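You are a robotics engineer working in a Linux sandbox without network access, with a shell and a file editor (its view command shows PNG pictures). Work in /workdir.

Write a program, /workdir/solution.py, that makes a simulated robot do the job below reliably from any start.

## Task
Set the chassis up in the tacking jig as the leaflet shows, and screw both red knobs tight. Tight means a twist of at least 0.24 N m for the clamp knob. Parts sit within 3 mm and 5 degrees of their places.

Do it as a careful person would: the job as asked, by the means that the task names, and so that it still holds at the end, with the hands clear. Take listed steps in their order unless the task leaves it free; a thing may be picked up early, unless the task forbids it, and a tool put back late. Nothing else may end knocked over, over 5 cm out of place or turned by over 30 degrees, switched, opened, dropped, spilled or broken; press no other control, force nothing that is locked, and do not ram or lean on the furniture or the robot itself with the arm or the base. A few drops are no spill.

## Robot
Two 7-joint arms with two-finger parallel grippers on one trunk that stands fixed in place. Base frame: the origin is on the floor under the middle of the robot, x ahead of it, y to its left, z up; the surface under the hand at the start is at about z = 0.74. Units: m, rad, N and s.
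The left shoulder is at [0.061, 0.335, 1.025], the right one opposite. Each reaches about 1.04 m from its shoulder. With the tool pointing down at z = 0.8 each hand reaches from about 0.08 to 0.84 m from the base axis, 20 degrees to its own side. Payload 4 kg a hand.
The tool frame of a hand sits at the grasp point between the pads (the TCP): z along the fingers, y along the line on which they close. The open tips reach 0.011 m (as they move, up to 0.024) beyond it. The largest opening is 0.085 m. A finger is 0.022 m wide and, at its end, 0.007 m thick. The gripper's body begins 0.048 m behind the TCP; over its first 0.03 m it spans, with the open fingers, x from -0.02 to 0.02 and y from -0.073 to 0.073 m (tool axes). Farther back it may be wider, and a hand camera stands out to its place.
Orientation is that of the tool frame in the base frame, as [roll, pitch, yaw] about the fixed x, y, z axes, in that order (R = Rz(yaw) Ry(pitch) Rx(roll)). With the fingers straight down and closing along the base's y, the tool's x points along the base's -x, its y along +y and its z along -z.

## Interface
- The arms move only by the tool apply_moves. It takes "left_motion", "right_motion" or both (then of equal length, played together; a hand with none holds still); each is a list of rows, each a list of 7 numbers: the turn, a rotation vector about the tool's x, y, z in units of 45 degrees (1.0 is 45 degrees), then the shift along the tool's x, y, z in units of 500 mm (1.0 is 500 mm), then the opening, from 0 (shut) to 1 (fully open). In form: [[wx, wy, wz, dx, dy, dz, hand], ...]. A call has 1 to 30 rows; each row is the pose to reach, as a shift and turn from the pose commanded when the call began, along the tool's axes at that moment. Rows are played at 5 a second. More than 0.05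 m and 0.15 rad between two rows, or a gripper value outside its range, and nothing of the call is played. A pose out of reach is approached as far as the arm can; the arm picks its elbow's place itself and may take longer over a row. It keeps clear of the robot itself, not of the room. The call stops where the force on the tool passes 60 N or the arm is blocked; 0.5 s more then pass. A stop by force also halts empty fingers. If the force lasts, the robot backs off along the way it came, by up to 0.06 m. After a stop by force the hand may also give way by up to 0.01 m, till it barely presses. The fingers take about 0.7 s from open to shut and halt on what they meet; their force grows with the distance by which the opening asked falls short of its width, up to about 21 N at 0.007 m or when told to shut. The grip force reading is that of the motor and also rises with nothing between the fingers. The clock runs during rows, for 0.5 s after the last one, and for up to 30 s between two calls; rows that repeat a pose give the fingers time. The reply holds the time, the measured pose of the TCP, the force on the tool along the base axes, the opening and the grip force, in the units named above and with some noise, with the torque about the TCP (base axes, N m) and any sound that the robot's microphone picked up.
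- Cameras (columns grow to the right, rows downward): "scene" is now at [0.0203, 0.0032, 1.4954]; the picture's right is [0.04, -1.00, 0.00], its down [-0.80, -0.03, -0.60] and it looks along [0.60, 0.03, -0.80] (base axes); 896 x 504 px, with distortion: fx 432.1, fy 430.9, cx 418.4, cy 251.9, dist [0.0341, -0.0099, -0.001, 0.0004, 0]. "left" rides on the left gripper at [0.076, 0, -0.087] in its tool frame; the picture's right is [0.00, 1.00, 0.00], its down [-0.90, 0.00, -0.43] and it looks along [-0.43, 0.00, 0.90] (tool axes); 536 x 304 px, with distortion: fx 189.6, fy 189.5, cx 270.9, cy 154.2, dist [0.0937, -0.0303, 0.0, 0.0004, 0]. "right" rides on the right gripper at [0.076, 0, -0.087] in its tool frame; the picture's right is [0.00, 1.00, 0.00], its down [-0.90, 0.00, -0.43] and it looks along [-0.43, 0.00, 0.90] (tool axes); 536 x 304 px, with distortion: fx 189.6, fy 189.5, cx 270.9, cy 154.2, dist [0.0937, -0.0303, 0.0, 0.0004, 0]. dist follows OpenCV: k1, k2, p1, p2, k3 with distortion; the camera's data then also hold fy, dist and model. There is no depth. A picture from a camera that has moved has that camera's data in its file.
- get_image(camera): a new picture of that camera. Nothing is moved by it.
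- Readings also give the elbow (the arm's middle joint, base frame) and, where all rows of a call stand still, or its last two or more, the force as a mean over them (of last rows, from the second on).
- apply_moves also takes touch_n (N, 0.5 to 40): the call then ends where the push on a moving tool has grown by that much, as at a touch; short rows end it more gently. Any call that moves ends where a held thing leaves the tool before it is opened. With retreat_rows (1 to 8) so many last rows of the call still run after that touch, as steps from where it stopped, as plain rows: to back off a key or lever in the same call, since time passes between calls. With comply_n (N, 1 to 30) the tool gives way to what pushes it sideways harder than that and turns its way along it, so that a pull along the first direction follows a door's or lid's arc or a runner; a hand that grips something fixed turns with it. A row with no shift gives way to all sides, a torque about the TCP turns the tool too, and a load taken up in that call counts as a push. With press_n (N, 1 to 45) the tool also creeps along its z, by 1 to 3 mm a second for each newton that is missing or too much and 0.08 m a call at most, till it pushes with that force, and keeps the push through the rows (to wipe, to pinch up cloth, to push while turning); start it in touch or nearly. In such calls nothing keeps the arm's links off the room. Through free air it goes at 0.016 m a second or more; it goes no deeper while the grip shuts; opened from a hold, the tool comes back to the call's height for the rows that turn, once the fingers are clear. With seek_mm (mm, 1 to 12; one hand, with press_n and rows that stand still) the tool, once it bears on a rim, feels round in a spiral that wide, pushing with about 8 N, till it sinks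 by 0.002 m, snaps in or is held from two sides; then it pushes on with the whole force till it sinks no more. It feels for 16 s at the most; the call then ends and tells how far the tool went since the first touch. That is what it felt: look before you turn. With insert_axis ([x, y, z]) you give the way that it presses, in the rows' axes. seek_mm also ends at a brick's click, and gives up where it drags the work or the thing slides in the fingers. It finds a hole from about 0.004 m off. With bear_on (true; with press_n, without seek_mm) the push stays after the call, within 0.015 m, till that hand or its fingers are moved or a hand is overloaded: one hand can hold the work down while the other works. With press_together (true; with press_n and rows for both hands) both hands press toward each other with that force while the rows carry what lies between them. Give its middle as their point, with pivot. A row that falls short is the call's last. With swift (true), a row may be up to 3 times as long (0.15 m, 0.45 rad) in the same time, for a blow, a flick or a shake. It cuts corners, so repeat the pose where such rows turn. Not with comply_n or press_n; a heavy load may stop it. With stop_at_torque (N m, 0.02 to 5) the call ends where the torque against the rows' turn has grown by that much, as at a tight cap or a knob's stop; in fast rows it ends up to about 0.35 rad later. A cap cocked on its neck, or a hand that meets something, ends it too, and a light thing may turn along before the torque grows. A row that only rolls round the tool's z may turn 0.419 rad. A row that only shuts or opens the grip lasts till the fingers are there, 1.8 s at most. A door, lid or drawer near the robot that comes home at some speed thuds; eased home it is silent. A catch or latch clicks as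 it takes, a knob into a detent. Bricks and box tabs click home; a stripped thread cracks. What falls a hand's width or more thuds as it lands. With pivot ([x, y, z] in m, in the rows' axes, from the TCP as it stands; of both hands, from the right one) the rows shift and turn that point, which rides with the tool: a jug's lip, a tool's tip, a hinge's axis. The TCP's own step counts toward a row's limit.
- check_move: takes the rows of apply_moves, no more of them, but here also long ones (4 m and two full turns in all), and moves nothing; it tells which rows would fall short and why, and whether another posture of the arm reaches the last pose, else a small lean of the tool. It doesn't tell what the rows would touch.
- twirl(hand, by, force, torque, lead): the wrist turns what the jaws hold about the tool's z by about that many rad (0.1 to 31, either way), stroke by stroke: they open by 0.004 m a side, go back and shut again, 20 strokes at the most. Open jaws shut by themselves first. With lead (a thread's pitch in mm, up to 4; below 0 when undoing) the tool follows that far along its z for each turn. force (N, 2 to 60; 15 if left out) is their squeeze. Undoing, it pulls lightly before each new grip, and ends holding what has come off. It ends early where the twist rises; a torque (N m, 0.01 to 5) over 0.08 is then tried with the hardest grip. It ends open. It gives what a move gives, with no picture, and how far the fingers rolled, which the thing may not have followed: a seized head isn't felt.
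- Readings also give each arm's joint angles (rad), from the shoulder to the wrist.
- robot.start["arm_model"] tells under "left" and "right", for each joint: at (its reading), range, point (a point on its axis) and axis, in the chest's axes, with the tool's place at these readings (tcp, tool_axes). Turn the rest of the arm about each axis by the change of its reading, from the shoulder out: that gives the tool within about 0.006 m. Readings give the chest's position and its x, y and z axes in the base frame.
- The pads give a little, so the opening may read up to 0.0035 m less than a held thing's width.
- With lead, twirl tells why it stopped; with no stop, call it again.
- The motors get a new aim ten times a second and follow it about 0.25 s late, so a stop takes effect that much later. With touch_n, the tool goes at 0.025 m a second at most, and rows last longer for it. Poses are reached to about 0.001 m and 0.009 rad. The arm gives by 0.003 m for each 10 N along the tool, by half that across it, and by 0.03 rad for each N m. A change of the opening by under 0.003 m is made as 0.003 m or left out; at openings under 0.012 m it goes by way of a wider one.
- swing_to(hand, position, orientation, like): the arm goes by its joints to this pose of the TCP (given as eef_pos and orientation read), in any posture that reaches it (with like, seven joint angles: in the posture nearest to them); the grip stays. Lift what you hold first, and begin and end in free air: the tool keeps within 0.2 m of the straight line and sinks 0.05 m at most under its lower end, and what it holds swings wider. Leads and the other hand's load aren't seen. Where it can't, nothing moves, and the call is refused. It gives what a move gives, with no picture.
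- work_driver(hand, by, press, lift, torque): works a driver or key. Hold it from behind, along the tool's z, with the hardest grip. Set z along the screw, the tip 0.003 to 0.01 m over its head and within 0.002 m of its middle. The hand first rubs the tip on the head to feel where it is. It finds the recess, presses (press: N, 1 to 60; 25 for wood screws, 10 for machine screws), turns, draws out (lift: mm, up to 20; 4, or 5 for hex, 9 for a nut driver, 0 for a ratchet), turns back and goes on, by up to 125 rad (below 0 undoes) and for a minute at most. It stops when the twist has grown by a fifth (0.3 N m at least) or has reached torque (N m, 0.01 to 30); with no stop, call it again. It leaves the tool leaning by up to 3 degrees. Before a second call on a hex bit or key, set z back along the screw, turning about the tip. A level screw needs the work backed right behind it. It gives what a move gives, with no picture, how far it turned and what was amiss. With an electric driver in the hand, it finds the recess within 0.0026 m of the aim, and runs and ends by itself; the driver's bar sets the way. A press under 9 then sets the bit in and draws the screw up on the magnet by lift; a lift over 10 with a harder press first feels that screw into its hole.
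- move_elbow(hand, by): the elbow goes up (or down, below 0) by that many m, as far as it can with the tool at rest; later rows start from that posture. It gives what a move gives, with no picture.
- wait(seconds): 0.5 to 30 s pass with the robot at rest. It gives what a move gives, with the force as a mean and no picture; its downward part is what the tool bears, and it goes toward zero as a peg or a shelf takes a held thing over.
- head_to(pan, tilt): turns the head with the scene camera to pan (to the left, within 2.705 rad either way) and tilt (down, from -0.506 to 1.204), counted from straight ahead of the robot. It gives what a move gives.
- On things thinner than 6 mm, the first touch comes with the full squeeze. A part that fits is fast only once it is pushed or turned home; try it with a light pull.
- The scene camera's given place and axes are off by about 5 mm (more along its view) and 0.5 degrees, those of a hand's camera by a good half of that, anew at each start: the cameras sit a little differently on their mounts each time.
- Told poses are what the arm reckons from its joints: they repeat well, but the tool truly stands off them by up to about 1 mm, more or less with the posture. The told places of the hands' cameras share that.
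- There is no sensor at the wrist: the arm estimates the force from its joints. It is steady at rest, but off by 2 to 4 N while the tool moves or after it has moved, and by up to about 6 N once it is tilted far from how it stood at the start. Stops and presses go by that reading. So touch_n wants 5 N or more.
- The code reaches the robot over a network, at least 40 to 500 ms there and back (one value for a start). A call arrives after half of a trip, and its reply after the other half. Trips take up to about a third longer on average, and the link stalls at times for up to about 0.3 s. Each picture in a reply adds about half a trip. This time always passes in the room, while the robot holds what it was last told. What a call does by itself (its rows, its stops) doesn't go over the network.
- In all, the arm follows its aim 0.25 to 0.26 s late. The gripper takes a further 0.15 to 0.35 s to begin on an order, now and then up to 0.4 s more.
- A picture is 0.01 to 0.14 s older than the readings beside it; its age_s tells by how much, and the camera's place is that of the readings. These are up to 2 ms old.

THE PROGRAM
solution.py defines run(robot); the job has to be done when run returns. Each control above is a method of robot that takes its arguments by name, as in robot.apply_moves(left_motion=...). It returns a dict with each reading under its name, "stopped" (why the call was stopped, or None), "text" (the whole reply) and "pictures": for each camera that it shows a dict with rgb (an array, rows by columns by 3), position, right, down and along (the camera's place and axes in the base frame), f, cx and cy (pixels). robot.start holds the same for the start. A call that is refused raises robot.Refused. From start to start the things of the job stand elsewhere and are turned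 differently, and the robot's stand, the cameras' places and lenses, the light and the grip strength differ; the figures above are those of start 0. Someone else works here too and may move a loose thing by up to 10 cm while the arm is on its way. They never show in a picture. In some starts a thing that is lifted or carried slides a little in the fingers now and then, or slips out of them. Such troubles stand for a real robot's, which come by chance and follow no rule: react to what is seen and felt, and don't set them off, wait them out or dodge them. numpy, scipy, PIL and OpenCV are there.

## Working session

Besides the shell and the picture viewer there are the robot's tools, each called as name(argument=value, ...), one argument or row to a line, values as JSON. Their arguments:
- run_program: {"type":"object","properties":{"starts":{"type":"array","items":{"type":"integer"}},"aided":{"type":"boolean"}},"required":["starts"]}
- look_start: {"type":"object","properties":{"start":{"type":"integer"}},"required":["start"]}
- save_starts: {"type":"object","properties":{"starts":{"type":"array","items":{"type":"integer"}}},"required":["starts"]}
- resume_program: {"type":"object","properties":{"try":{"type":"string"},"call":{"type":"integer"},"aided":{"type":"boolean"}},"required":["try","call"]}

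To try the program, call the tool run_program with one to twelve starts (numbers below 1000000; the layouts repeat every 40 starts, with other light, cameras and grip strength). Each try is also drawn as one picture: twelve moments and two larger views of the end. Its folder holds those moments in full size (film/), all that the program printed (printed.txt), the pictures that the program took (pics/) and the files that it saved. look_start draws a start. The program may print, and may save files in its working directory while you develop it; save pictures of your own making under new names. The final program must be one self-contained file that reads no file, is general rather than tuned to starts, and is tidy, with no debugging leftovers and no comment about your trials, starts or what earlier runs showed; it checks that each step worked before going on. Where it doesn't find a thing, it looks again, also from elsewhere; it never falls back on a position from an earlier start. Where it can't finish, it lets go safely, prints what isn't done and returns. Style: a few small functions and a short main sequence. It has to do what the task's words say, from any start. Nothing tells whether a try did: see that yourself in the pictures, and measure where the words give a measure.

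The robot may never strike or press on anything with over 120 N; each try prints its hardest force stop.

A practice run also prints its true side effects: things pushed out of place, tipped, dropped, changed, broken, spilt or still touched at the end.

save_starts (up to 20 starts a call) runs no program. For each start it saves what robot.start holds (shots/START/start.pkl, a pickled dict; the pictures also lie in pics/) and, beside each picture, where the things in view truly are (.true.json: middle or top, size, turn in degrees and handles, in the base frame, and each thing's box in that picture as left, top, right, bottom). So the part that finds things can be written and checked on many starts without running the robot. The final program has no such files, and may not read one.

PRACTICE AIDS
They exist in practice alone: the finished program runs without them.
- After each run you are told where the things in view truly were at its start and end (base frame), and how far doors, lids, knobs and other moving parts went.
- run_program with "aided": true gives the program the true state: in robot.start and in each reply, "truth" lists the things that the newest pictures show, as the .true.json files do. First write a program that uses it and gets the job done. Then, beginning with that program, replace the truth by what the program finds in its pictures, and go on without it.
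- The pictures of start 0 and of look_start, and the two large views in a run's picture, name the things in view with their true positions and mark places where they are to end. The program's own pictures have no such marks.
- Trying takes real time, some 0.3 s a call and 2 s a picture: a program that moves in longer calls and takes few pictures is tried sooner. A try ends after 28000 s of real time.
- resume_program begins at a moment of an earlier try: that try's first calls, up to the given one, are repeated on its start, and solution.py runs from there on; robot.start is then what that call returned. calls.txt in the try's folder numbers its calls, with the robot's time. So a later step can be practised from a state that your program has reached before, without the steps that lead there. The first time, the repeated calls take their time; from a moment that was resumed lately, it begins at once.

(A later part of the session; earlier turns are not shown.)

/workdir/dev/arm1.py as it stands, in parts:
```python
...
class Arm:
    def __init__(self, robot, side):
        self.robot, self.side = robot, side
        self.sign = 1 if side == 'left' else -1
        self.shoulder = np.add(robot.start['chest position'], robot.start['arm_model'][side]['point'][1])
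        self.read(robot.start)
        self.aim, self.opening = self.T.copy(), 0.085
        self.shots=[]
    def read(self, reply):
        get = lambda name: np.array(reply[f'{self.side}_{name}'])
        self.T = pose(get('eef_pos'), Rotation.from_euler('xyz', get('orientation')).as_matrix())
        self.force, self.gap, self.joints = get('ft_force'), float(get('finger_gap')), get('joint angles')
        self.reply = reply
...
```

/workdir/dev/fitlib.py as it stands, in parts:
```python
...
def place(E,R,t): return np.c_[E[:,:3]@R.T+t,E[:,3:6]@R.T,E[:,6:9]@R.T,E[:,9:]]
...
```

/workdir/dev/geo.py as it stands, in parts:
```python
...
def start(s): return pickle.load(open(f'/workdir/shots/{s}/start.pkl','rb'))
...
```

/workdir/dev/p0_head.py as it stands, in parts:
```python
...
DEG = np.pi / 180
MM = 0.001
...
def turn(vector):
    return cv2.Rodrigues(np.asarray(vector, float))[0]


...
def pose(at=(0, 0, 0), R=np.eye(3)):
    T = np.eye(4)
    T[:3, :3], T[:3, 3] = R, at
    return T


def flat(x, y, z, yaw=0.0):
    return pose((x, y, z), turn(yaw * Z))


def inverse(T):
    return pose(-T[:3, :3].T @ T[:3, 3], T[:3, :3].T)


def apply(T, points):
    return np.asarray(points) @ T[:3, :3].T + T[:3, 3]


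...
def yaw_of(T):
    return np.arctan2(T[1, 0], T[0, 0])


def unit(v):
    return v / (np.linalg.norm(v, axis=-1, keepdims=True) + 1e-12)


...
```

View /workdir/v/a.png

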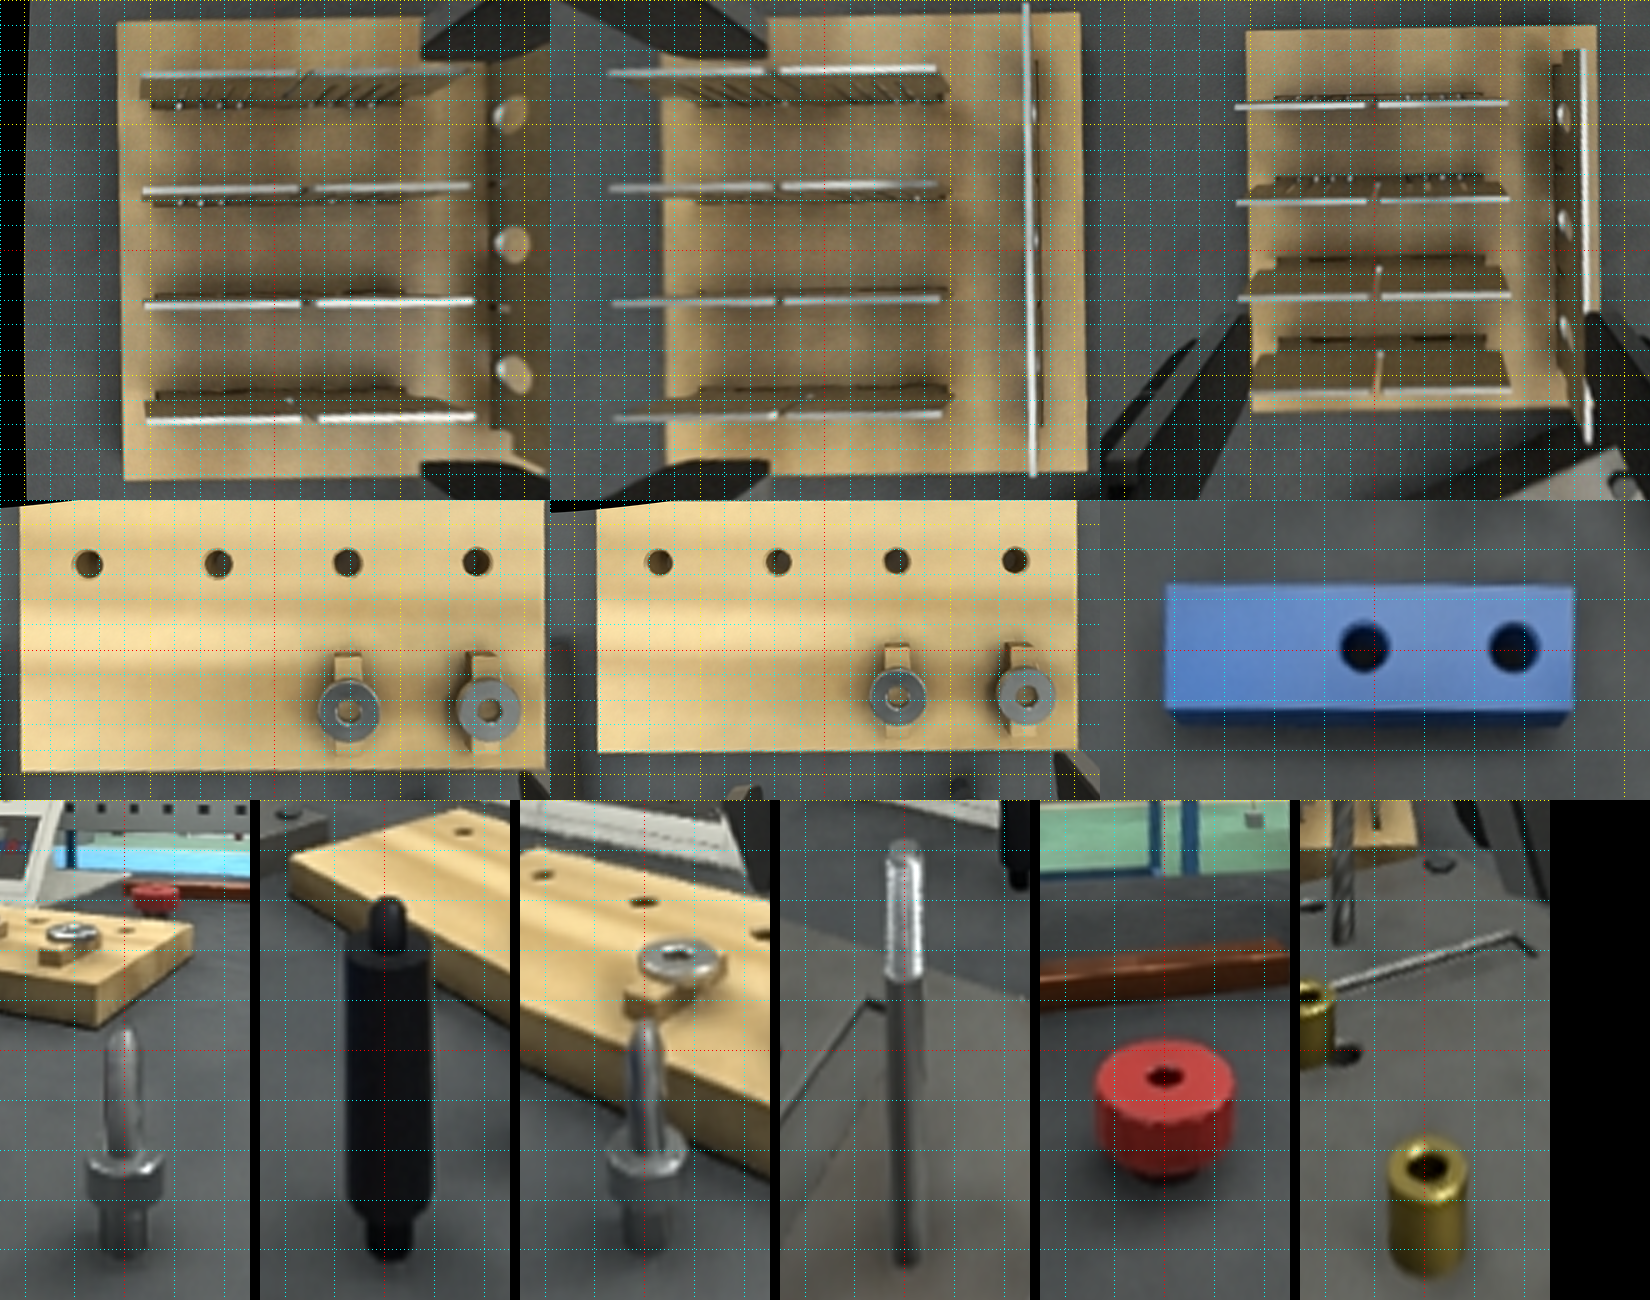

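```bash
cd /workdir
cd dev; cat > p1_shapes.py <<'E'

# ---------------------------------------------------------------- shapes, drawn in mm
# An edge is a row: point, tangent, outward direction, contrast (+1 lighter inside, -1 darker, 0 either).

def line(a, b, out, contrast=0, step=5):
    a, b = np.array(a) * MM, np.array(b) * MM
    n = int(max(np.linalg.norm(b - a) / (step * MM), 2))
    along = (np.arange(n)[:, None] + 0.5) / n
    return np.c_[a + (b - a) * along, np.tile([*unit(b - a), *out, contrast], (n, 1))]


def ring(x, y, z, radius, contrast=0, n=20):
    angle = np.arange(n)[:, None] * 2 * np.pi / n
    out = np.cos(angle) * X + np.sin(angle) * Y
    return np.c_[([x, y, z] + radius * out) * MM, np.cross(Z, out), out, np.full(n, contrast)]


def frame(x, y, z, hx, hy, contrast=0, step=5):
    return np.vstack([line((x - hx, y + s * hy, z), (x + hx, y + s * hy, z), s * Y, contrast, step) for s in (-1, 1)] +
                     [line((x + s * hx, y - hy, z), (x + s * hx, y + hy, z), s * X, contrast, step) for s in (-1, 1)])


def carried(T, edges):
    R = T[:3, :3].T
    return np.c_[apply(T, edges[:, :3]), edges[:, 3:6] @ R, edges[:, 6:9] @ R, edges[:, 9]]


def box(hx, hy, z0, z1, x=0, y=0):
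    return (x, y, (z0 + z1) / 2, hx, hy, abs(z1 - z0) / 2, False)


def rod(radius, z0, z1, x=0, y=0):
    return (x, y, (z0 + z1) / 2, radius, radius, (z1 - z0) / 2, True)


class Shape:
    """Boxes and upright rods, with the edges by which a camera knows them."""

    def __init__(self, solids, marks=(), outlined=False, spacing=2):
        self.solids = [(np.array(s[:3]) * MM, np.array(s[3:6]) * MM, s[6]) for s in solids]
        self.marks = np.vstack([np.zeros((0, 10)), *marks])
        self.outlined = outlined
        self.cloud = np.vstack([self.skin(*solid, spacing * MM) for solid in self.solids])
        self.height = self.cloud[:, 2].max()
        self.radius = np.linalg.norm(self.cloud[:, :2], axis=1).max()

    @staticmethod
    def skin(middle, half, is_rod, spacing):
        axes = [np.linspace(-1, 1, int(np.ceil(2 * h / spacing)) + 1) for h in half]
        grid = np.stack(np.meshgrid(*axes), -1).reshape(-1, 3)
        grid = grid[abs(grid).max(1) == 1]
        if is_rod:
            grid[:, :2] = unit(grid[:, :2]) * abs(grid[:, :2]).max(1, keepdims=True)
        return middle + grid * half

    def blocks(self, points, eye, margin=-0.15 * MM):
        """Which of the sight lines from the points to the eye pass through the shape."""
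        way = eye - points
        way[abs(way) < 1e-9] = 1e-9
        hit = np.zeros(len(points), bool)
        for middle, half, is_rod in self.solids:
            p, half = points - middle, half + margin
            t = np.sort([(-half - p) / way, (half - p) / way], axis=0)
            enter, leave = np.maximum(t[0].max(1), 0), np.minimum(t[1].min(1), 1)
            if is_rod:
                a, b = (way[:, :2] ** 2).sum(1), (way[:, :2] * p[:, :2]).sum(1)
                root = np.sqrt(np.maximum(b * b - a * ((p[:, :2] ** 2).sum(1) - half[0] ** 2), 0))
                enter, leave = np.maximum(enter, (-b - root) / a), np.minimum(leave, (root - b) / a)
            hit |= enter < leave
        return hit

    def outline(self, eye):
        """The edges along which the shape stands against its background."""
        edges = []
        for middle, half, is_rod in self.solids:
            (x, y, z), (hx, hy, hz) = middle / MM, half / MM
            if is_rod:
                edges += [ring(x, y, z + s * hz, hx, n=int(8 + 1.6 * hx)) for s in (-1, 1)]
                to_eye = (eye - middle) * (1, 1, 0)
                angle = np.arccos(min(half[0] / np.linalg.norm(to_eye), 1))
                for out in (turn(s * angle * Z) @ unit(to_eye) for s in (-1, 1)):
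                    edges.append(line((x, y, z - hz) + hx * out, (x, y, z + hz) + hx * out, out, step=2))
            else:
                edges += [frame(x, y, z + s * hz, hx, hy, step=3) for s in (-1, 1)]
                edges += [line((x + s * hx, y + t * hy, z - hz), (x + s * hx, y + t * hy, z + hz), X, step=3)
                          for s in (-1, 1) for t in (-1, 1)]
        edges = np.vstack(edges)
        across = unit(np.cross(edges[:, 3:6], edges[:, :3] - eye))
        behind = edges[:, :3] + 0.1 * unit(edges[:, :3] - eye)
        left, right = (self.blocks(behind + s * 0.8 * MM * across, eye, 0) for s in (1, -1))
        edges[:, 6:9] = np.where(left[:, None], -across, across)
        return edges[left != right]

    def edges(self, eye):
        edges = np.vstack([self.outline(eye), self.marks]) if self.outlined else self.marks
        return edges[~self.blocks(edges[:, :3], eye)]


def tip_length(gap):
    """How far the finger tips reach beyond the TCP at this opening."""
    return np.sqrt(0.057 ** 2 - (gap / 2 - 0.0055) ** 2) - 0.0323


@functools.cache
def gripper(gap_mm):
    """The pads and the rest of a hand, in the tool frame."""
    tip, inner = tip_length(gap_mm * MM) / MM, gap_mm / 2
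    pads, rest = [], [box(20, 42, -100, -48), rod(40, -330, -100), box(10, 18, -118, -82, x=-45),
                      box(18, 15, -116, -83, x=82), box(25, 46, -165, -140, x=58)]
    for s in (-1, 1):
        pads += [box(11, 3.5, tip - 38, tip, y=s * (inner + 3.5)), box(8, 3, tip - 38, tip - 7, y=s * (inner + 9.5))]
        rest.append(box(14, 9, tip - 44, tip - 38, y=s * (inner + 10)))
        for k in range(5):
            near, far = max(inner + 1 - k * inner / 4, 1), min(inner + 39 + 10 * k, 64 + 0.14 * gap_mm)
            rest.append(box(14 + min(4 * k, 6), (far - near) / 2, tip - 56 - 12 * k, tip - 44 - 12 * k, y=s * (far + near) / 2))
    return Shape(pads, spacing=3), Shape(rest, spacing=8)


def plate(tabs, body, notch):
    top = [line((s * notch, y, 38), (s * tabs, y, 38), y * Y, step=4) for s in (-1, 1) for y in (-1, 1)]
    ends = [line((x, -0.6, 38), (x, 0.6, 38), np.sign(x) * X) for x in (-tabs, tabs)]
    return Shape([box(tabs, 1, 19, 38), box(body, 1, 0, 19)], top + ends)


def channel_marks():
    marks = [ring(s * 48, s * 24, 2, 4.5) for s in (-1, 1)]
    marks += [line((s * 80, -46, 2), (s * 80, 46, 2), s * X) for s in (-1, 1)]
    for y, out in ((-50, -Y), (-48, Y), (48, -Y), (50, Y)):
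        marks += [line((x - 20, y, 40), (x + 20, y, 40), out) for x in (-48, 0, 48)]
    return marks


SHAPES = {
    'jig': Shape([box(155, 75, -20, 0)] + [rod(4, 0, 80, x=s * 104) for s in (-1, 1)] +
                 [rod(7.5, 0, 5, s * 141, t * 61) for s in (-1, 1) for t in (-1, 1)],
                 [frame(0, 0, 0, 154.7, 74.7, step=8)] +
                 [ring(s * x, s * y, 0, 5.5, -1, 16) for s in (-1, 1) for x, y in ((134, 0), (48, 24))]),
    'rack': Shape([box(84, 92, 0, 16)], [frame(0, 0, 16, 84, 92, 1, 8)]),
    'block': Shape([box(105, 55, 0, 18)] + [box(5, 20, 18, 26, x, -25) for x in (26, 78)],
                   [frame(0, 0, 18, 105, 55, 1, 8)] + [ring(x, 28, 18, 5.5, -1, 12) for x in (-78, -26, 26, 78)]),
    'channel': Shape([box(80, 50, 0, 2)] + [box(80, 1, 0, 40, y=y) for y in (-49, 49)], channel_marks()),
    'wall': plate(54, 47.5, 3),
    'divider': plate(54, 47.5, 3),
    'spine': plate(78, 70.5, 0),
    'bar': Shape([box(55, 8, 0, 12)], outlined=True),
    'strap': Shape([box(41, 12.5, 0, 10)], [ring(x, 0, 10, 5, -1) for x in (-1, 29)], outlined=True),
    'pin': Shape([rod(5, 0, 12), rod(8, 12, 20), rod(4, 20, 40), rod(2.6, 40, 44)], outlined=True),
    'boss': Shape([rod(8, 0, 16)], [ring(0, 0, 16, 4.5, -1)], outlined=True),
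    'post': Shape([rod(5, 0, 12), rod(9, 12, 60), rod(3.7, 60, 68)], outlined=True),
    'washer': Shape([rod(11.5, 0, 4)], [ring(0, 0, 4, 4.6)], outlined=True),
    'knob': Shape([rod(8, 0, 8), rod(14, 8, 20)], [ring(0, 0, 20, 4, -1)], outlined=True),
}

E
sed -i '1i import functools\n' p0_head.py
cat > p2_vision.py <<'E'

# ---------------------------------------------------------------- pictures

def sample(image, uv):
    uv = uv.astype(np.float32)
    flat_uv = uv.reshape(-1, uv.shape[-2], 2)
    values = cv2.remap(image, flat_uv, None, cv2.INTER_LINEAR, borderMode=cv2.BORDER_CONSTANT)
    return values.reshape(uv.shape[:-1] + image.shape[2:])


class View:
    """One picture with its camera. `mount` is the camera's shift and turn from its told place."""

    def __init__(self, picture, mount=np.zeros(6), tool=None, gap=0.085):
        u, _, vt = np.linalg.svd(np.array([picture['right'], picture['down'], picture['along']]).T)
        self.told, self.mount, self.tool, self.gap = pose(picture['position'], u @ vt), mount, tool, gap
        self.focal = np.array([picture['f'], picture.get('fy', picture['f'])])
        self.centre = np.array([picture['cx'], picture['cy']])
        self.dist = np.array(picture.get('dist', np.zeros(5)), float)
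        self.rgb = picture['rgb'].astype(np.float32)
        self.size = np.array(self.rgb.shape[1::-1])

    @property
    def camera(self):
        return self.told @ pose(self.mount[:3], turn(self.mount[3:]))

    @property
    def eye(self):
        return self.camera[:3, 3]

    def project(self, points):
        q = apply(inverse(self.camera), points)
        x, y = np.moveaxis(q[..., :2] / np.maximum(q[..., 2:], 1e-3), -1, 0)
        r = np.minimum(x * x + y * y, 3.0)
        k1, k2, p1, p2, k3 = self.dist
        gain = 1 + r * (k1 + r * (k2 + r * k3))
        uv = [x * gain + 2 * p1 * x * y + p2 * (r + 2 * x * x), y * gain + p1 * (r + 2 * y * y) + 2 * p2 * x * y]
        return np.stack(uv, -1) * self.focal + self.centre

    def rays(self, uv):
        lens = np.c_[np.diag([*self.focal, 0])[:, :2], [*self.centre, 1]]
        xy = cv2.undistortPoints(np.reshape(uv, (-1, 1, 2)).astype(float), lens, self.dist).reshape(-1, 2)
        return np.c_[xy, np.ones(len(xy))] @ self.camera[:3, :3].T

    def on_level(self, uv, z):
        rays = self.rays(uv)
        return self.eye + rays * ((z - self.eye[2]) / np.minimum(rays[:, 2:], -1e-3))

    def behind_hand(self, points, margin):
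        if self.tool is None:
            return np.zeros(len(points), bool)
        pads, rest = gripper(round(self.gap / MM))
        points, eye = apply(inverse(self.tool), points), apply(inverse(self.tool), self.eye)
        eye = eye + 0.03 * unit(points - eye)
        return pads.blocks(points, eye, margin) | rest.blocks(points, eye, margin)

    @functools.cached_property
    def clear(self):
        """1 where the picture is not covered by the camera's own hand, else 0."""
        uv = np.stack(np.meshgrid(*(np.arange(1.5, n, 4) for n in self.size)), -1)
        covered = self.behind_hand(self.eye + self.rays(uv), 2 * MM).reshape(uv.shape[:2])
        return cv2.erode(cv2.resize(1 - covered.astype(np.float32), self.size), np.ones((5, 5))).round()

    def shows(self, points):
        return sample(self.clear, self.project(np.reshape(points, (-1, 3)))) > 0.99


# ---------------------------------------------------------------- fitting edges

def find_edges(view, edges, reach):
    """Looks across each edge for the nearest strong step; gives normals, the steps' offsets and weights."""
    uv = view.project(edges[:, :3])
    along = unit(view.project(edges[:, :3] + 1e-4 * edges[:, 3:6]) - uv)
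    normal = along[:, ::-1] * (1, -1)
    outward = view.project(edges[:, :3] + 1e-4 * edges[:, 6:9]) - uv
    normal[(outward * normal).sum(1) < 0] *= -1
    s = np.arange(-reach - 1, reach + 1.01, 0.5)
    spots = uv[:, None] + s[:, None] * normal[:, None]
    profile = sum(sample(view.rgb, spots + k * along[:, None]) for k in (-0.8, 0, 0.8)) / 3
    drop = profile[:, :-2] - profile[:, 2:]
    step = np.where(edges[:, 9:] == 0, np.sqrt((drop ** 2).mean(2)), drop.mean(2) * edges[:, 9:])
    before, here, after = step[:, :-2], step[:, 1:-1], step[:, 2:]
    merit = np.sqrt(np.maximum(here, 0)) * (here >= before) * (here > after) * np.exp(-0.5 * (s[2:-2] / reach) ** 2)
    best = np.arange(len(uv)), merit.argmax(1)
    bend = np.minimum(before[best] - 2 * here[best] + after[best], -1e-6)
    offset = s[2:-2][best[1]] + np.clip(0.25 * (before[best] - after[best]) / bend, -0.5, 0.5)
    weight = np.clip((here[best] - 2.5) / 8, 0, 1) * (merit[best] > 0)
    return normal, (uv * normal).sum(1) + offset, weight


def fit(views, edges_of, points_of, start, spread, reaches):
    """Bends parameters until modelled edges lie on the pictures' edges.

    edges_of(x, view) gives the visible edges, points_of(x, view, points) carries them to the base frame.
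    Returns the parameters and the share of edges that were found in their place.
    """
    x, share = np.array(start, float), 0.0
    for reach in reaches:
        rows = []
        for view in views:
            edges = edges_of(x, view)
            if len(edges) < 4:
                continue
            normal, target, weight = find_edges(view, carried(points_of(x, view), edges), reach)
            miss = [(view.project(apply(points_of(x + dx, view), edges[:, :3])) * normal).sum(1) - target
                    for dx in (*np.diag(spread) * 1e-3, 0)]
            rows.append(np.c_[(np.array(miss[:-1]) - miss[-1]).T * 1e3, miss[-1], weight])
        if not rows:
            return x, 0.0
        rows = np.vstack(rows)
        J, miss, weight, step = rows[:, :-2], rows[:, -2], rows[:, -1], np.zeros(len(x))
        for scale in np.geomspace(0.6 * reach, max(0.15 * reach, 0.45), 6):
            w = weight / (1 + ((miss + J @ step) / scale) ** 2) ** 2 / 0.5 ** 2
            step = -np.linalg.solve(J.T @ (J * w[:, None]) + np.eye(len(x)), J.T @ (w * miss) + (x - start) / spread)
        x = x + step * spread
        share = np.mean((weight > 0.1) & (abs(miss + J @ step) < 0.8))
    return x, share


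def visible_edges(kind, T, view, others=()):
    """The edges of a thing at T, in its own frame, that neither the hand nor other things hide."""
    edges = SHAPES[kind].edges(apply(inverse(T), view.eye))
    points = apply(T, edges[:, :3])
    uv = view.project(points)
    seen = ((uv > 6) & (uv < view.size - 6)).all(1) & ~view.behind_hand(points, 1.5 * MM)
    for other in others:
        back = inverse(other.T)
        seen &= ~SHAPES[other.kind].blocks(apply(back, points), apply(back, view.eye))
    return edges[seen]


def fit_pose(kind, T, views, spread, reaches=(5, 3, 2, 2), others=(), axes=np.eye(3)):
    """Refines T by a shift and a turn in `axes`; spread gives their likely sizes in mm and degrees."""
    middle = apply(T, Z * SHAPES[kind].height / 2)

    def placed(x, view=None):
        return pose(middle + axes @ x[:3], turn(axes @ x[3:])) @ pose(-middle) @ T

    spread = np.maximum(spread, 1e-3) * np.repeat([MM, DEG], 3)
    x, share = fit(views, lambda x, view: visible_edges(kind, placed(x), view, others), placed, np.zeros(6), spread, reaches)
    return placed(x), share


# ---------------------------------------------------------------- searching the bench

CELL = 3 * MM
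BENCH = np.stack(np.meshgrid(np.arange(0.2, 1.2, CELL), np.arange(-0.75, 0.7, CELL), indexing='ij'), -1)


def level(z):
    return np.dstack([BENCH, np.full(BENCH.shape[:2], z)])


def edge_map(views, z):
    """Edge directions on the level z (as doubled angles), averaged over the views."""
    total, count = 0, 0.3
    for view in views:
        uv = view.project(level(z))
        gray = cv2.GaussianBlur(np.log(sample(view.rgb, uv).mean(2) + 15), (0, 0), 0.7)
        valid = cv2.erode(sample(view.clear, uv), np.ones((5, 5))) > 0.99
        weight = valid * np.minimum(view.focal[0] * CELL / np.linalg.norm(level(z) - view.eye, axis=2) / 1.5, 1) ** 2
        gx, gy = np.gradient(gray)
        total = total + weight * (gx + 1j * gy) ** 2 / (gx * gx + gy * gy + 0.025 ** 2)
        count = count + weight
    return cv2.GaussianBlur(np.dstack([total.real / count, total.imag / count]).astype(np.float32), (0, 0), 0.8)


def search_bench(edges, views, z, yaws):
    """The best place on the bench for level edges whose frame lies at height z, with its score."""
    heights = edges[:, 2].round(4)
    maps = {h: edge_map(views, z + h) for h in np.unique(heights)}
    half = int(np.linalg.norm(edges[:, :2], axis=1).max() / CELL) + 2
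    best = (-1, None)
    for yaw in yaws:
        turned, score = carried(flat(0, 0, 0, yaw), edges), 0
        for h, directions in maps.items():
            chosen = turned[heights == h]
            doubled = (chosen[:, 6] + 1j * chosen[:, 7]) ** 2
            kernel = np.zeros((2 * half + 1, 2 * half + 1, 2), np.float32)
            np.add.at(kernel, tuple((chosen[:, :2] / CELL + half).round().astype(int).T), np.c_[doubled.real, doubled.imag])
            score = score + sum(cv2.filter2D(directions[..., k], -1, kernel[..., k], borderType=cv2.BORDER_CONSTANT) for k in (0, 1))
        cell = np.unravel_index(score.argmax(), score.shape)
        best = max(best, (score[cell] / len(edges), flat(*BENCH[cell], z, yaw)), key=lambda found: found[0])
    return best

E
cat > t1.py <<'E'
import pickle,json,time,sys
exec(''.join(open(f'/workdir/dev/{f}.py').read() for f in ('p0_head','p1_shapes','p2_vision')))
np.set_printoptions(precision=3,suppress=True,linewidth=160)
out={}
for s in range(40):
    d=pickle.load(open(f'/workdir/shots/{s}/start.pkl','rb'))
    V=[View(d['pictures']['scene'])]+[View(d['pictures'][h],tool=pose(d[h+'_eef_pos'],Rotation.from_euler('xyz',d[h+'_orientation']).as_matrix())) for h in ('left','right')]
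    t=time.time()
    sc,T=search_bench(SHAPES['jig'].marks,V,0.76,np.arange(-120,-59,2)*DEG)
    T2,sh=fit_pose('jig',T,V[1:],[5,5,0,0,0,2])
    S=[np.array([.061,.335*k]) for k in (1,-1)]
    st=[apply(T2,[k*.104,0,0])[:2] for k in (-1,1)]
    print(s,round(sc,2),T2[:2,3],round(yaw_of(T2)/DEG,1),round(sh,2),'stud reach',np.array([min(np.linalg.norm(p-q) for q in S) for p in st]),round(time.time()-t,1))
    out[s]=T2
pickle.dump(out,open('jigs.pkl','wb'))
E
python3 t1.py
```

```text
0 0.44 [0.615 0.051] -90.1 0.54 stud reach [0.583 0.622] 0.5
1 0.36 [0.616 0.05 ] -90.4 0.67 stud reach [0.584 0.621] 0.5
2 0.53 [ 0.67  -0.005] -90.0 0.79 stud reach [0.653 0.649] 0.5
3 0.38 [0.619 0.043] -90.2 0.7 stud reach [0.589 0.621] 0.5
4 0.36 [0.611 0.048] -91.2 0.32 stud reach [0.581 0.615] 0.5
5 0.39 [0.619 0.049] -90.1 0.6 stud reach [0.587 0.625] 0.5
6 0.42 [0.671 0.02 ] -89.7 0.3 stud reach [0.645 0.66 ] 0.5
7 0.57 [ 0.619 -0.05 ] -90.2 0.94 stud reach [0.625 0.586] 0.5
8 0.43 [0.656 0.048] -90.0 0.29 stud reach [0.623 0.658] 0.5
9 0.38 [0.62  0.099] -90.4 0.68 stud reach [0.575 0.648] 0.5
10 0.31 [0.687 0.015] -89.8 0.19 stud reach [0.662 0.673] 0.5
11 0.34 [0.617 0.047] -89.2 0.67 stud reach [0.584 0.622] 0.5
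12 0.38 [0.67  0.152] -90.7 0.63 stud reach [0.615 0.672] 0.5
13 0.49 [0.617 0.05 ] -90.1 0.69 stud reach [0.585 0.622] 0.5
14 0.43 [0.67  0.096] -90.1 0.88 stud reach [0.624 0.691] 0.5
15 0.53 [0.616 0.046] -89.7 0.62 stud reach [0.585 0.621] 0.5
16 0.42 [ 0.619 -0.053] -90.0 0.75 stud reach [0.626 0.586] 0.5
17 0.32 [0.618 0.046] -89.3 0.65 stud reach [0.586 0.623] 0.5
18 0.46 [ 0.62  -0.049] -90.0 0.85 stud reach [0.625 0.588] 0.5
19 0.4 [0.668 0.099] -90.2 0.59 stud reach [0.622 0.691] 0.5
20 0.44 [0.617 0.003] -90.5 0.57 stud reach [0.602 0.603] 0.5
21 0.5 [ 0.671 -0.004] -89.7 0.79 stud reach [0.653 0.651] 0.5
22 0.31 [0.72  0.098] -90.2 0.92 stud reach [0.673 0.736] 0.5
23 0.34 [ 0.669 -0.006] -89.9 0.51 stud reach [0.652 0.648] 0.5
24 0.53 [ 0.664 -0.002] -89.8 0.61 stud reach [0.646 0.645] 0.5
25 0.44 [0.615 0.095] -89.8 0.89 stud reach [0.571 0.643] 0.5
26 0.42 [ 0.618 -0.049] -90.1 0.88 stud reach [0.623 0.585] 0.5
27 0.41 [0.619 0.048] -90.2 0.93 stud reach [0.587 0.624] 0.5
28 0.48 [ 0.666 -0.004] -91.4 0.6 stud reach [0.651 0.643] 0.5
29 0.4 [0.62  0.099] -90.0 0.7 stud reach [0.574 0.649] 0.5
30 0.34 [0.616 0.047] -90.5 0.48 stud reach [0.586 0.62 ] 0.6
31 0.38 [0.615 0.098] -89.9 0.68 stud reach [0.57  0.644] 0.6
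32 0.42 [0.617 0.153] -90.2 0.79 stud reach [0.562 0.625] 0.6
33 0.51 [ 0.617 -0.001] -89.8 0.8 stud reach [0.602 0.602] 0.6
34 0.44 [0.619 0.096] -90.2 0.63 stud reach [0.575 0.647] 0.6
35 0.38 [0.619 0.101] -89.9 0.8 stud reach [0.573 0.649] 0.6
36 0.43 [0.617 0.146] -90.2 0.48 stud reach [0.563 0.628] 0.5
37 0.33 [0.615 0.048] -89.5 0.6 stud reach [0.583 0.621] 0.5
38 0.43 [0.619 0.051] -89.6 0.6 stud reach [0.585 0.625] 0.5
39 0.48 [ 0.669 -0.002] -89.7 0.67 stud reach [0.65 0.65] 0.5
```

```bash
cd /workdir; ls; ls dev; cat dev/p0_head.py; cat dev/p1_shapes.py
```

```text
dev
pics
runs
shots
solution.py
start0
v
arm1.py
cal0.pkl
core0.py
fitlib.py
geo.py
jigs.pkl
m1.py
m2.py
p0_head.py
p1_shapes.py
p2_vision.py
show.py
t1.py
import functools

import cv2
import numpy as np
from scipy.spatial.transform import Rotation

X, Y, Z = np.eye(3)
DEG = np.pi / 180
MM = 0.001


class Trouble(Exception):
    """A step did not work out; the caller may look again and repeat it."""


# ---------------------------------------------------------------- poses

def turn(vector):
    return cv2.Rodrigues(np.asarray(vector, float))[0]


def turn_of(R):
    return Rotation.from_matrix(R).as_rotvec()


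def pose(at=(0, 0, 0), R=np.eye(3)):
    T = np.eye(4)
    T[:3, :3], T[:3, 3] = R, at
    return T


def flat(x, y, z, yaw=0.0):
    return pose((x, y, z), turn(yaw * Z))


def inverse(T):
    return pose(-T[:3, :3].T @ T[:3, 3], T[:3, :3].T)


def apply(T, points):
    return np.asarray(points) @ T[:3, :3].T + T[:3, 3]


def shifted(T, by):
    return pose(T[:3, 3] + by, T[:3, :3])


def yaw_of(T):
    return np.arctan2(T[1, 0], T[0, 0])


def unit(v):
    return v / (np.linalg.norm(v, axis=-1, keepdims=True) + 1e-12)


def wrap(angle):
    return (angle + np.pi) % (2 * np.pi) - np.pi


def tool_axes(heading, lean=(0, 0, 0)):
    """Fingers down with the camera on the side of `heading`, then leaned by a level turn."""
    return turn(lean) @ turn(heading * Z) @ np.diag([1.0, -1.0, -1.0])


def heading_and_lean(R):
    axis = np.cross(-Z, R[:, 2])
    lean = unit(axis) * np.arctan2(np.linalg.norm(axis), -R[2, 2])
    return yaw_of(turn(-lean) @ R), lean


# ---------------------------------------------------------------- shapes, drawn in mm
# An edge is a row: point, tangent, outward direction, contrast (+1 lighter inside, -1 darker, 0 either).

def line(a, b, out, contrast=0, step=5):
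    a, b = np.array(a) * MM, np.array(b) * MM
    n = int(max(np.linalg.norm(b - a) / (step * MM), 2))
    along = (np.arange(n)[:, None] + 0.5) / n
    return np.c_[a + (b - a) * along, np.tile([*unit(b - a), *out, contrast], (n, 1))]


def ring(x, y, z, radius, contrast=0, n=20):
    angle = np.arange(n)[:, None] * 2 * np.pi / n
    out = np.cos(angle) * X + np.sin(angle) * Y
    return np.c_[([x, y, z] + radius * out) * MM, np.cross(Z, out), out, np.full(n, contrast)]


def frame(x, y, z, hx, hy, contrast=0, step=5):
    return np.vstack([line((x - hx, y + s * hy, z), (x + hx, y + s * hy, z), s * Y, contrast, step) for s in (-1, 1)] +
                     [line((x + s * hx, y - hy, z), (x + s * hx, y + hy, z), s * X, contrast, step) for s in (-1, 1)])


def carried(T, edges):
    R = T[:3, :3].T
    return np.c_[apply(T, edges[:, :3]), edges[:, 3:6] @ R, edges[:, 6:9] @ R, edges[:, 9]]


def box(hx, hy, z0, z1, x=0, y=0):
    return (x, y, (z0 + z1) / 2, hx, hy, abs(z1 - z0) / 2, False)


def rod(radius, z0, z1, x=0, y=0):
    return (x, y, (z0 + z1) / 2, radius, radius, (z1 - z0) / 2, True)


class Shape:
    """Boxes and upright rods, with the edges by which a camera knows them."""

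    def __init__(self, solids, marks=(), outlined=False, spacing=2):
        self.solids = [(np.array(s[:3]) * MM, np.array(s[3:6]) * MM, s[6]) for s in solids]
        self.marks = np.vstack([np.zeros((0, 10)), *marks])
        self.outlined = outlined
        self.cloud = np.vstack([self.skin(*solid, spacing * MM) for solid in self.solids])
        self.height = self.cloud[:, 2].max()
        self.radius = np.linalg.norm(self.cloud[:, :2], axis=1).max()

    @staticmethod
    def skin(middle, half, is_rod, spacing):
        axes = [np.linspace(-1, 1, int(np.ceil(2 * h / spacing)) + 1) for h in half]
        grid = np.stack(np.meshgrid(*axes), -1).reshape(-1, 3)
        grid = grid[abs(grid).max(1) == 1]
        if is_rod:
            grid[:, :2] = unit(grid[:, :2]) * abs(grid[:, :2]).max(1, keepdims=True)
        return middle + grid * half

    def blocks(self, points, eye, margin=-0.15 * MM):
        """Which of the sight lines from the points to the eye pass through the shape."""
        way = eye - points
        way[abs(way) < 1e-9] = 1e-9
        hit = np.zeros(len(points), bool)
        for middle, half, is_rod in self.solids:
            p, half = points - middle, half + margin
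            t = np.sort([(-half - p) / way, (half - p) / way], axis=0)
            enter, leave = np.maximum(t[0].max(1), 0), np.minimum(t[1].min(1), 1)
            if is_rod:
                a, b = (way[:, :2] ** 2).sum(1), (way[:, :2] * p[:, :2]).sum(1)
                root = np.sqrt(np.maximum(b * b - a * ((p[:, :2] ** 2).sum(1) - half[0] ** 2), 0))
                enter, leave = np.maximum(enter, (-b - root) / a), np.minimum(leave, (root - b) / a)
            hit |= enter < leave
        return hit

    def outline(self, eye):
        """The edges along which the shape stands against its background."""
        edges = []
        for middle, half, is_rod in self.solids:
            (x, y, z), (hx, hy, hz) = middle / MM, half / MM
            if is_rod:
                edges += [ring(x, y, z + s * hz, hx, n=int(8 + 1.6 * hx)) for s in (-1, 1)]
                to_eye = (eye - middle) * (1, 1, 0)
                angle = np.arccos(min(half[0] / np.linalg.norm(to_eye), 1))
                for out in (turn(s * angle * Z) @ unit(to_eye) for s in (-1, 1)):
                    edges.append(line((x, y, z - hz) + hx * out, (x, y, z + hz) + hx * out, out, step=2))
            else:
                edges += [frame(x, y, z + s * hz, hx, hy, step=3) for s in (-1, 1)]
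                edges += [line((x + s * hx, y + t * hy, z - hz), (x + s * hx, y + t * hy, z + hz), X, step=3)
                          for s in (-1, 1) for t in (-1, 1)]
        edges = np.vstack(edges)
        across = unit(np.cross(edges[:, 3:6], edges[:, :3] - eye))
        behind = edges[:, :3] + 0.1 * unit(edges[:, :3] - eye)
        left, right = (self.blocks(behind + s * 0.8 * MM * across, eye, 0) for s in (1, -1))
        edges[:, 6:9] = np.where(left[:, None], -across, across)
        return edges[left != right]

    def edges(self, eye):
        edges = np.vstack([self.outline(eye), self.marks]) if self.outlined else self.marks
        return edges[~self.blocks(edges[:, :3], eye)]


def tip_length(gap):
    """How far the finger tips reach beyond the TCP at this opening."""
    return np.sqrt(0.057 ** 2 - (gap / 2 - 0.0055) ** 2) - 0.0323


@functools.cache
def gripper(gap_mm):
    """The pads and the rest of a hand, in the tool frame."""
    tip, inner = tip_length(gap_mm * MM) / MM, gap_mm / 2
    pads, rest = [], [box(20, 42, -100, -48), rod(40, -330, -100), box(10, 18, -118, -82, x=-45),
                      box(18, 15, -116, -83, x=82), box(25, 46, -165, -140, x=58)]
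    for s in (-1, 1):
        pads += [box(11, 3.5, tip - 38, tip, y=s * (inner + 3.5)), box(8, 3, tip - 38, tip - 7, y=s * (inner + 9.5))]
        rest.append(box(14, 9, tip - 44, tip - 38, y=s * (inner + 10)))
        for k in range(5):
            near, far = max(inner + 1 - k * inner / 4, 1), min(inner + 39 + 10 * k, 64 + 0.14 * gap_mm)
            rest.append(box(14 + min(4 * k, 6), (far - near) / 2, tip - 56 - 12 * k, tip - 44 - 12 * k, y=s * (far + near) / 2))
    return Shape(pads, spacing=3), Shape(rest, spacing=8)


def plate(tabs, body, notch):
    top = [line((s * notch, y, 38), (s * tabs, y, 38), y * Y, step=4) for s in (-1, 1) for y in (-1, 1)]
    ends = [line((x, -0.6, 38), (x, 0.6, 38), np.sign(x) * X) for x in (-tabs, tabs)]
    return Shape([box(tabs, 1, 19, 38), box(body, 1, 0, 19)], top + ends)


def channel_marks():
    marks = [ring(s * 48, s * 24, 2, 4.5) for s in (-1, 1)]
    marks += [line((s * 80, -46, 2), (s * 80, 46, 2), s * X) for s in (-1, 1)]
    for y, out in ((-50, -Y), (-48, Y), (48, -Y), (50, Y)):
        marks += [line((x - 20, y, 40), (x + 20, y, 40), out) for x in (-48, 0, 48)]
    return marks


SHAPES = {
    'jig': Shape([box(155, 75, -20, 0)] + [rod(4, 0, 80, x=s * 104) for s in (-1, 1)] +
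                 [rod(7.5, 0, 5, s * 141, t * 61) for s in (-1, 1) for t in (-1, 1)],
                 [frame(0, 0, 0, 154.7, 74.7, step=8)] +
                 [ring(s * x, s * y, 0, 5.5, -1, 16) for s in (-1, 1) for x, y in ((134, 0), (48, 24))]),
    'rack': Shape([box(84, 92, 0, 16)], [frame(0, 0, 16, 84, 92, 1, 8)]),
    'block': Shape([box(105, 55, 0, 18)] + [box(5, 20, 18, 26, x, -25) for x in (26, 78)],
                   [frame(0, 0, 18, 105, 55, 1, 8)] + [ring(x, 28, 18, 5.5, -1, 12) for x in (-78, -26, 26, 78)]),
    'channel': Shape([box(80, 50, 0, 2)] + [box(80, 1, 0, 40, y=y) for y in (-49, 49)], channel_marks()),
    'wall': plate(54, 47.5, 3),
    'divider': plate(54, 47.5, 3),
    'spine': plate(78, 70.5, 0),
    'bar': Shape([box(55, 8, 0, 12)], outlined=True),
    'strap': Shape([box(41, 12.5, 0, 10)], [ring(x, 0, 10, 5, -1) for x in (-1, 29)], outlined=True),
    'pin': Shape([rod(5, 0, 12), rod(8, 12, 20), rod(4, 20, 40), rod(2.6, 40, 44)], outlined=True),
    'boss': Shape([rod(8, 0, 16)], [ring(0, 0, 16, 4.5, -1)], outlined=True),
    'post': Shape([rod(5, 0, 12), rod(9, 12, 60), rod(3.7, 60, 68)], outlined=True),
    'washer': Shape([rod(11.5, 0, 4)], [ring(0, 0, 4, 4.6)], outlined=True),
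    'knob': Shape([rod(8, 0, 8), rod(14, 8, 20)], [ring(0, 0, 20, 4, -1)], outlined=True),
}
```

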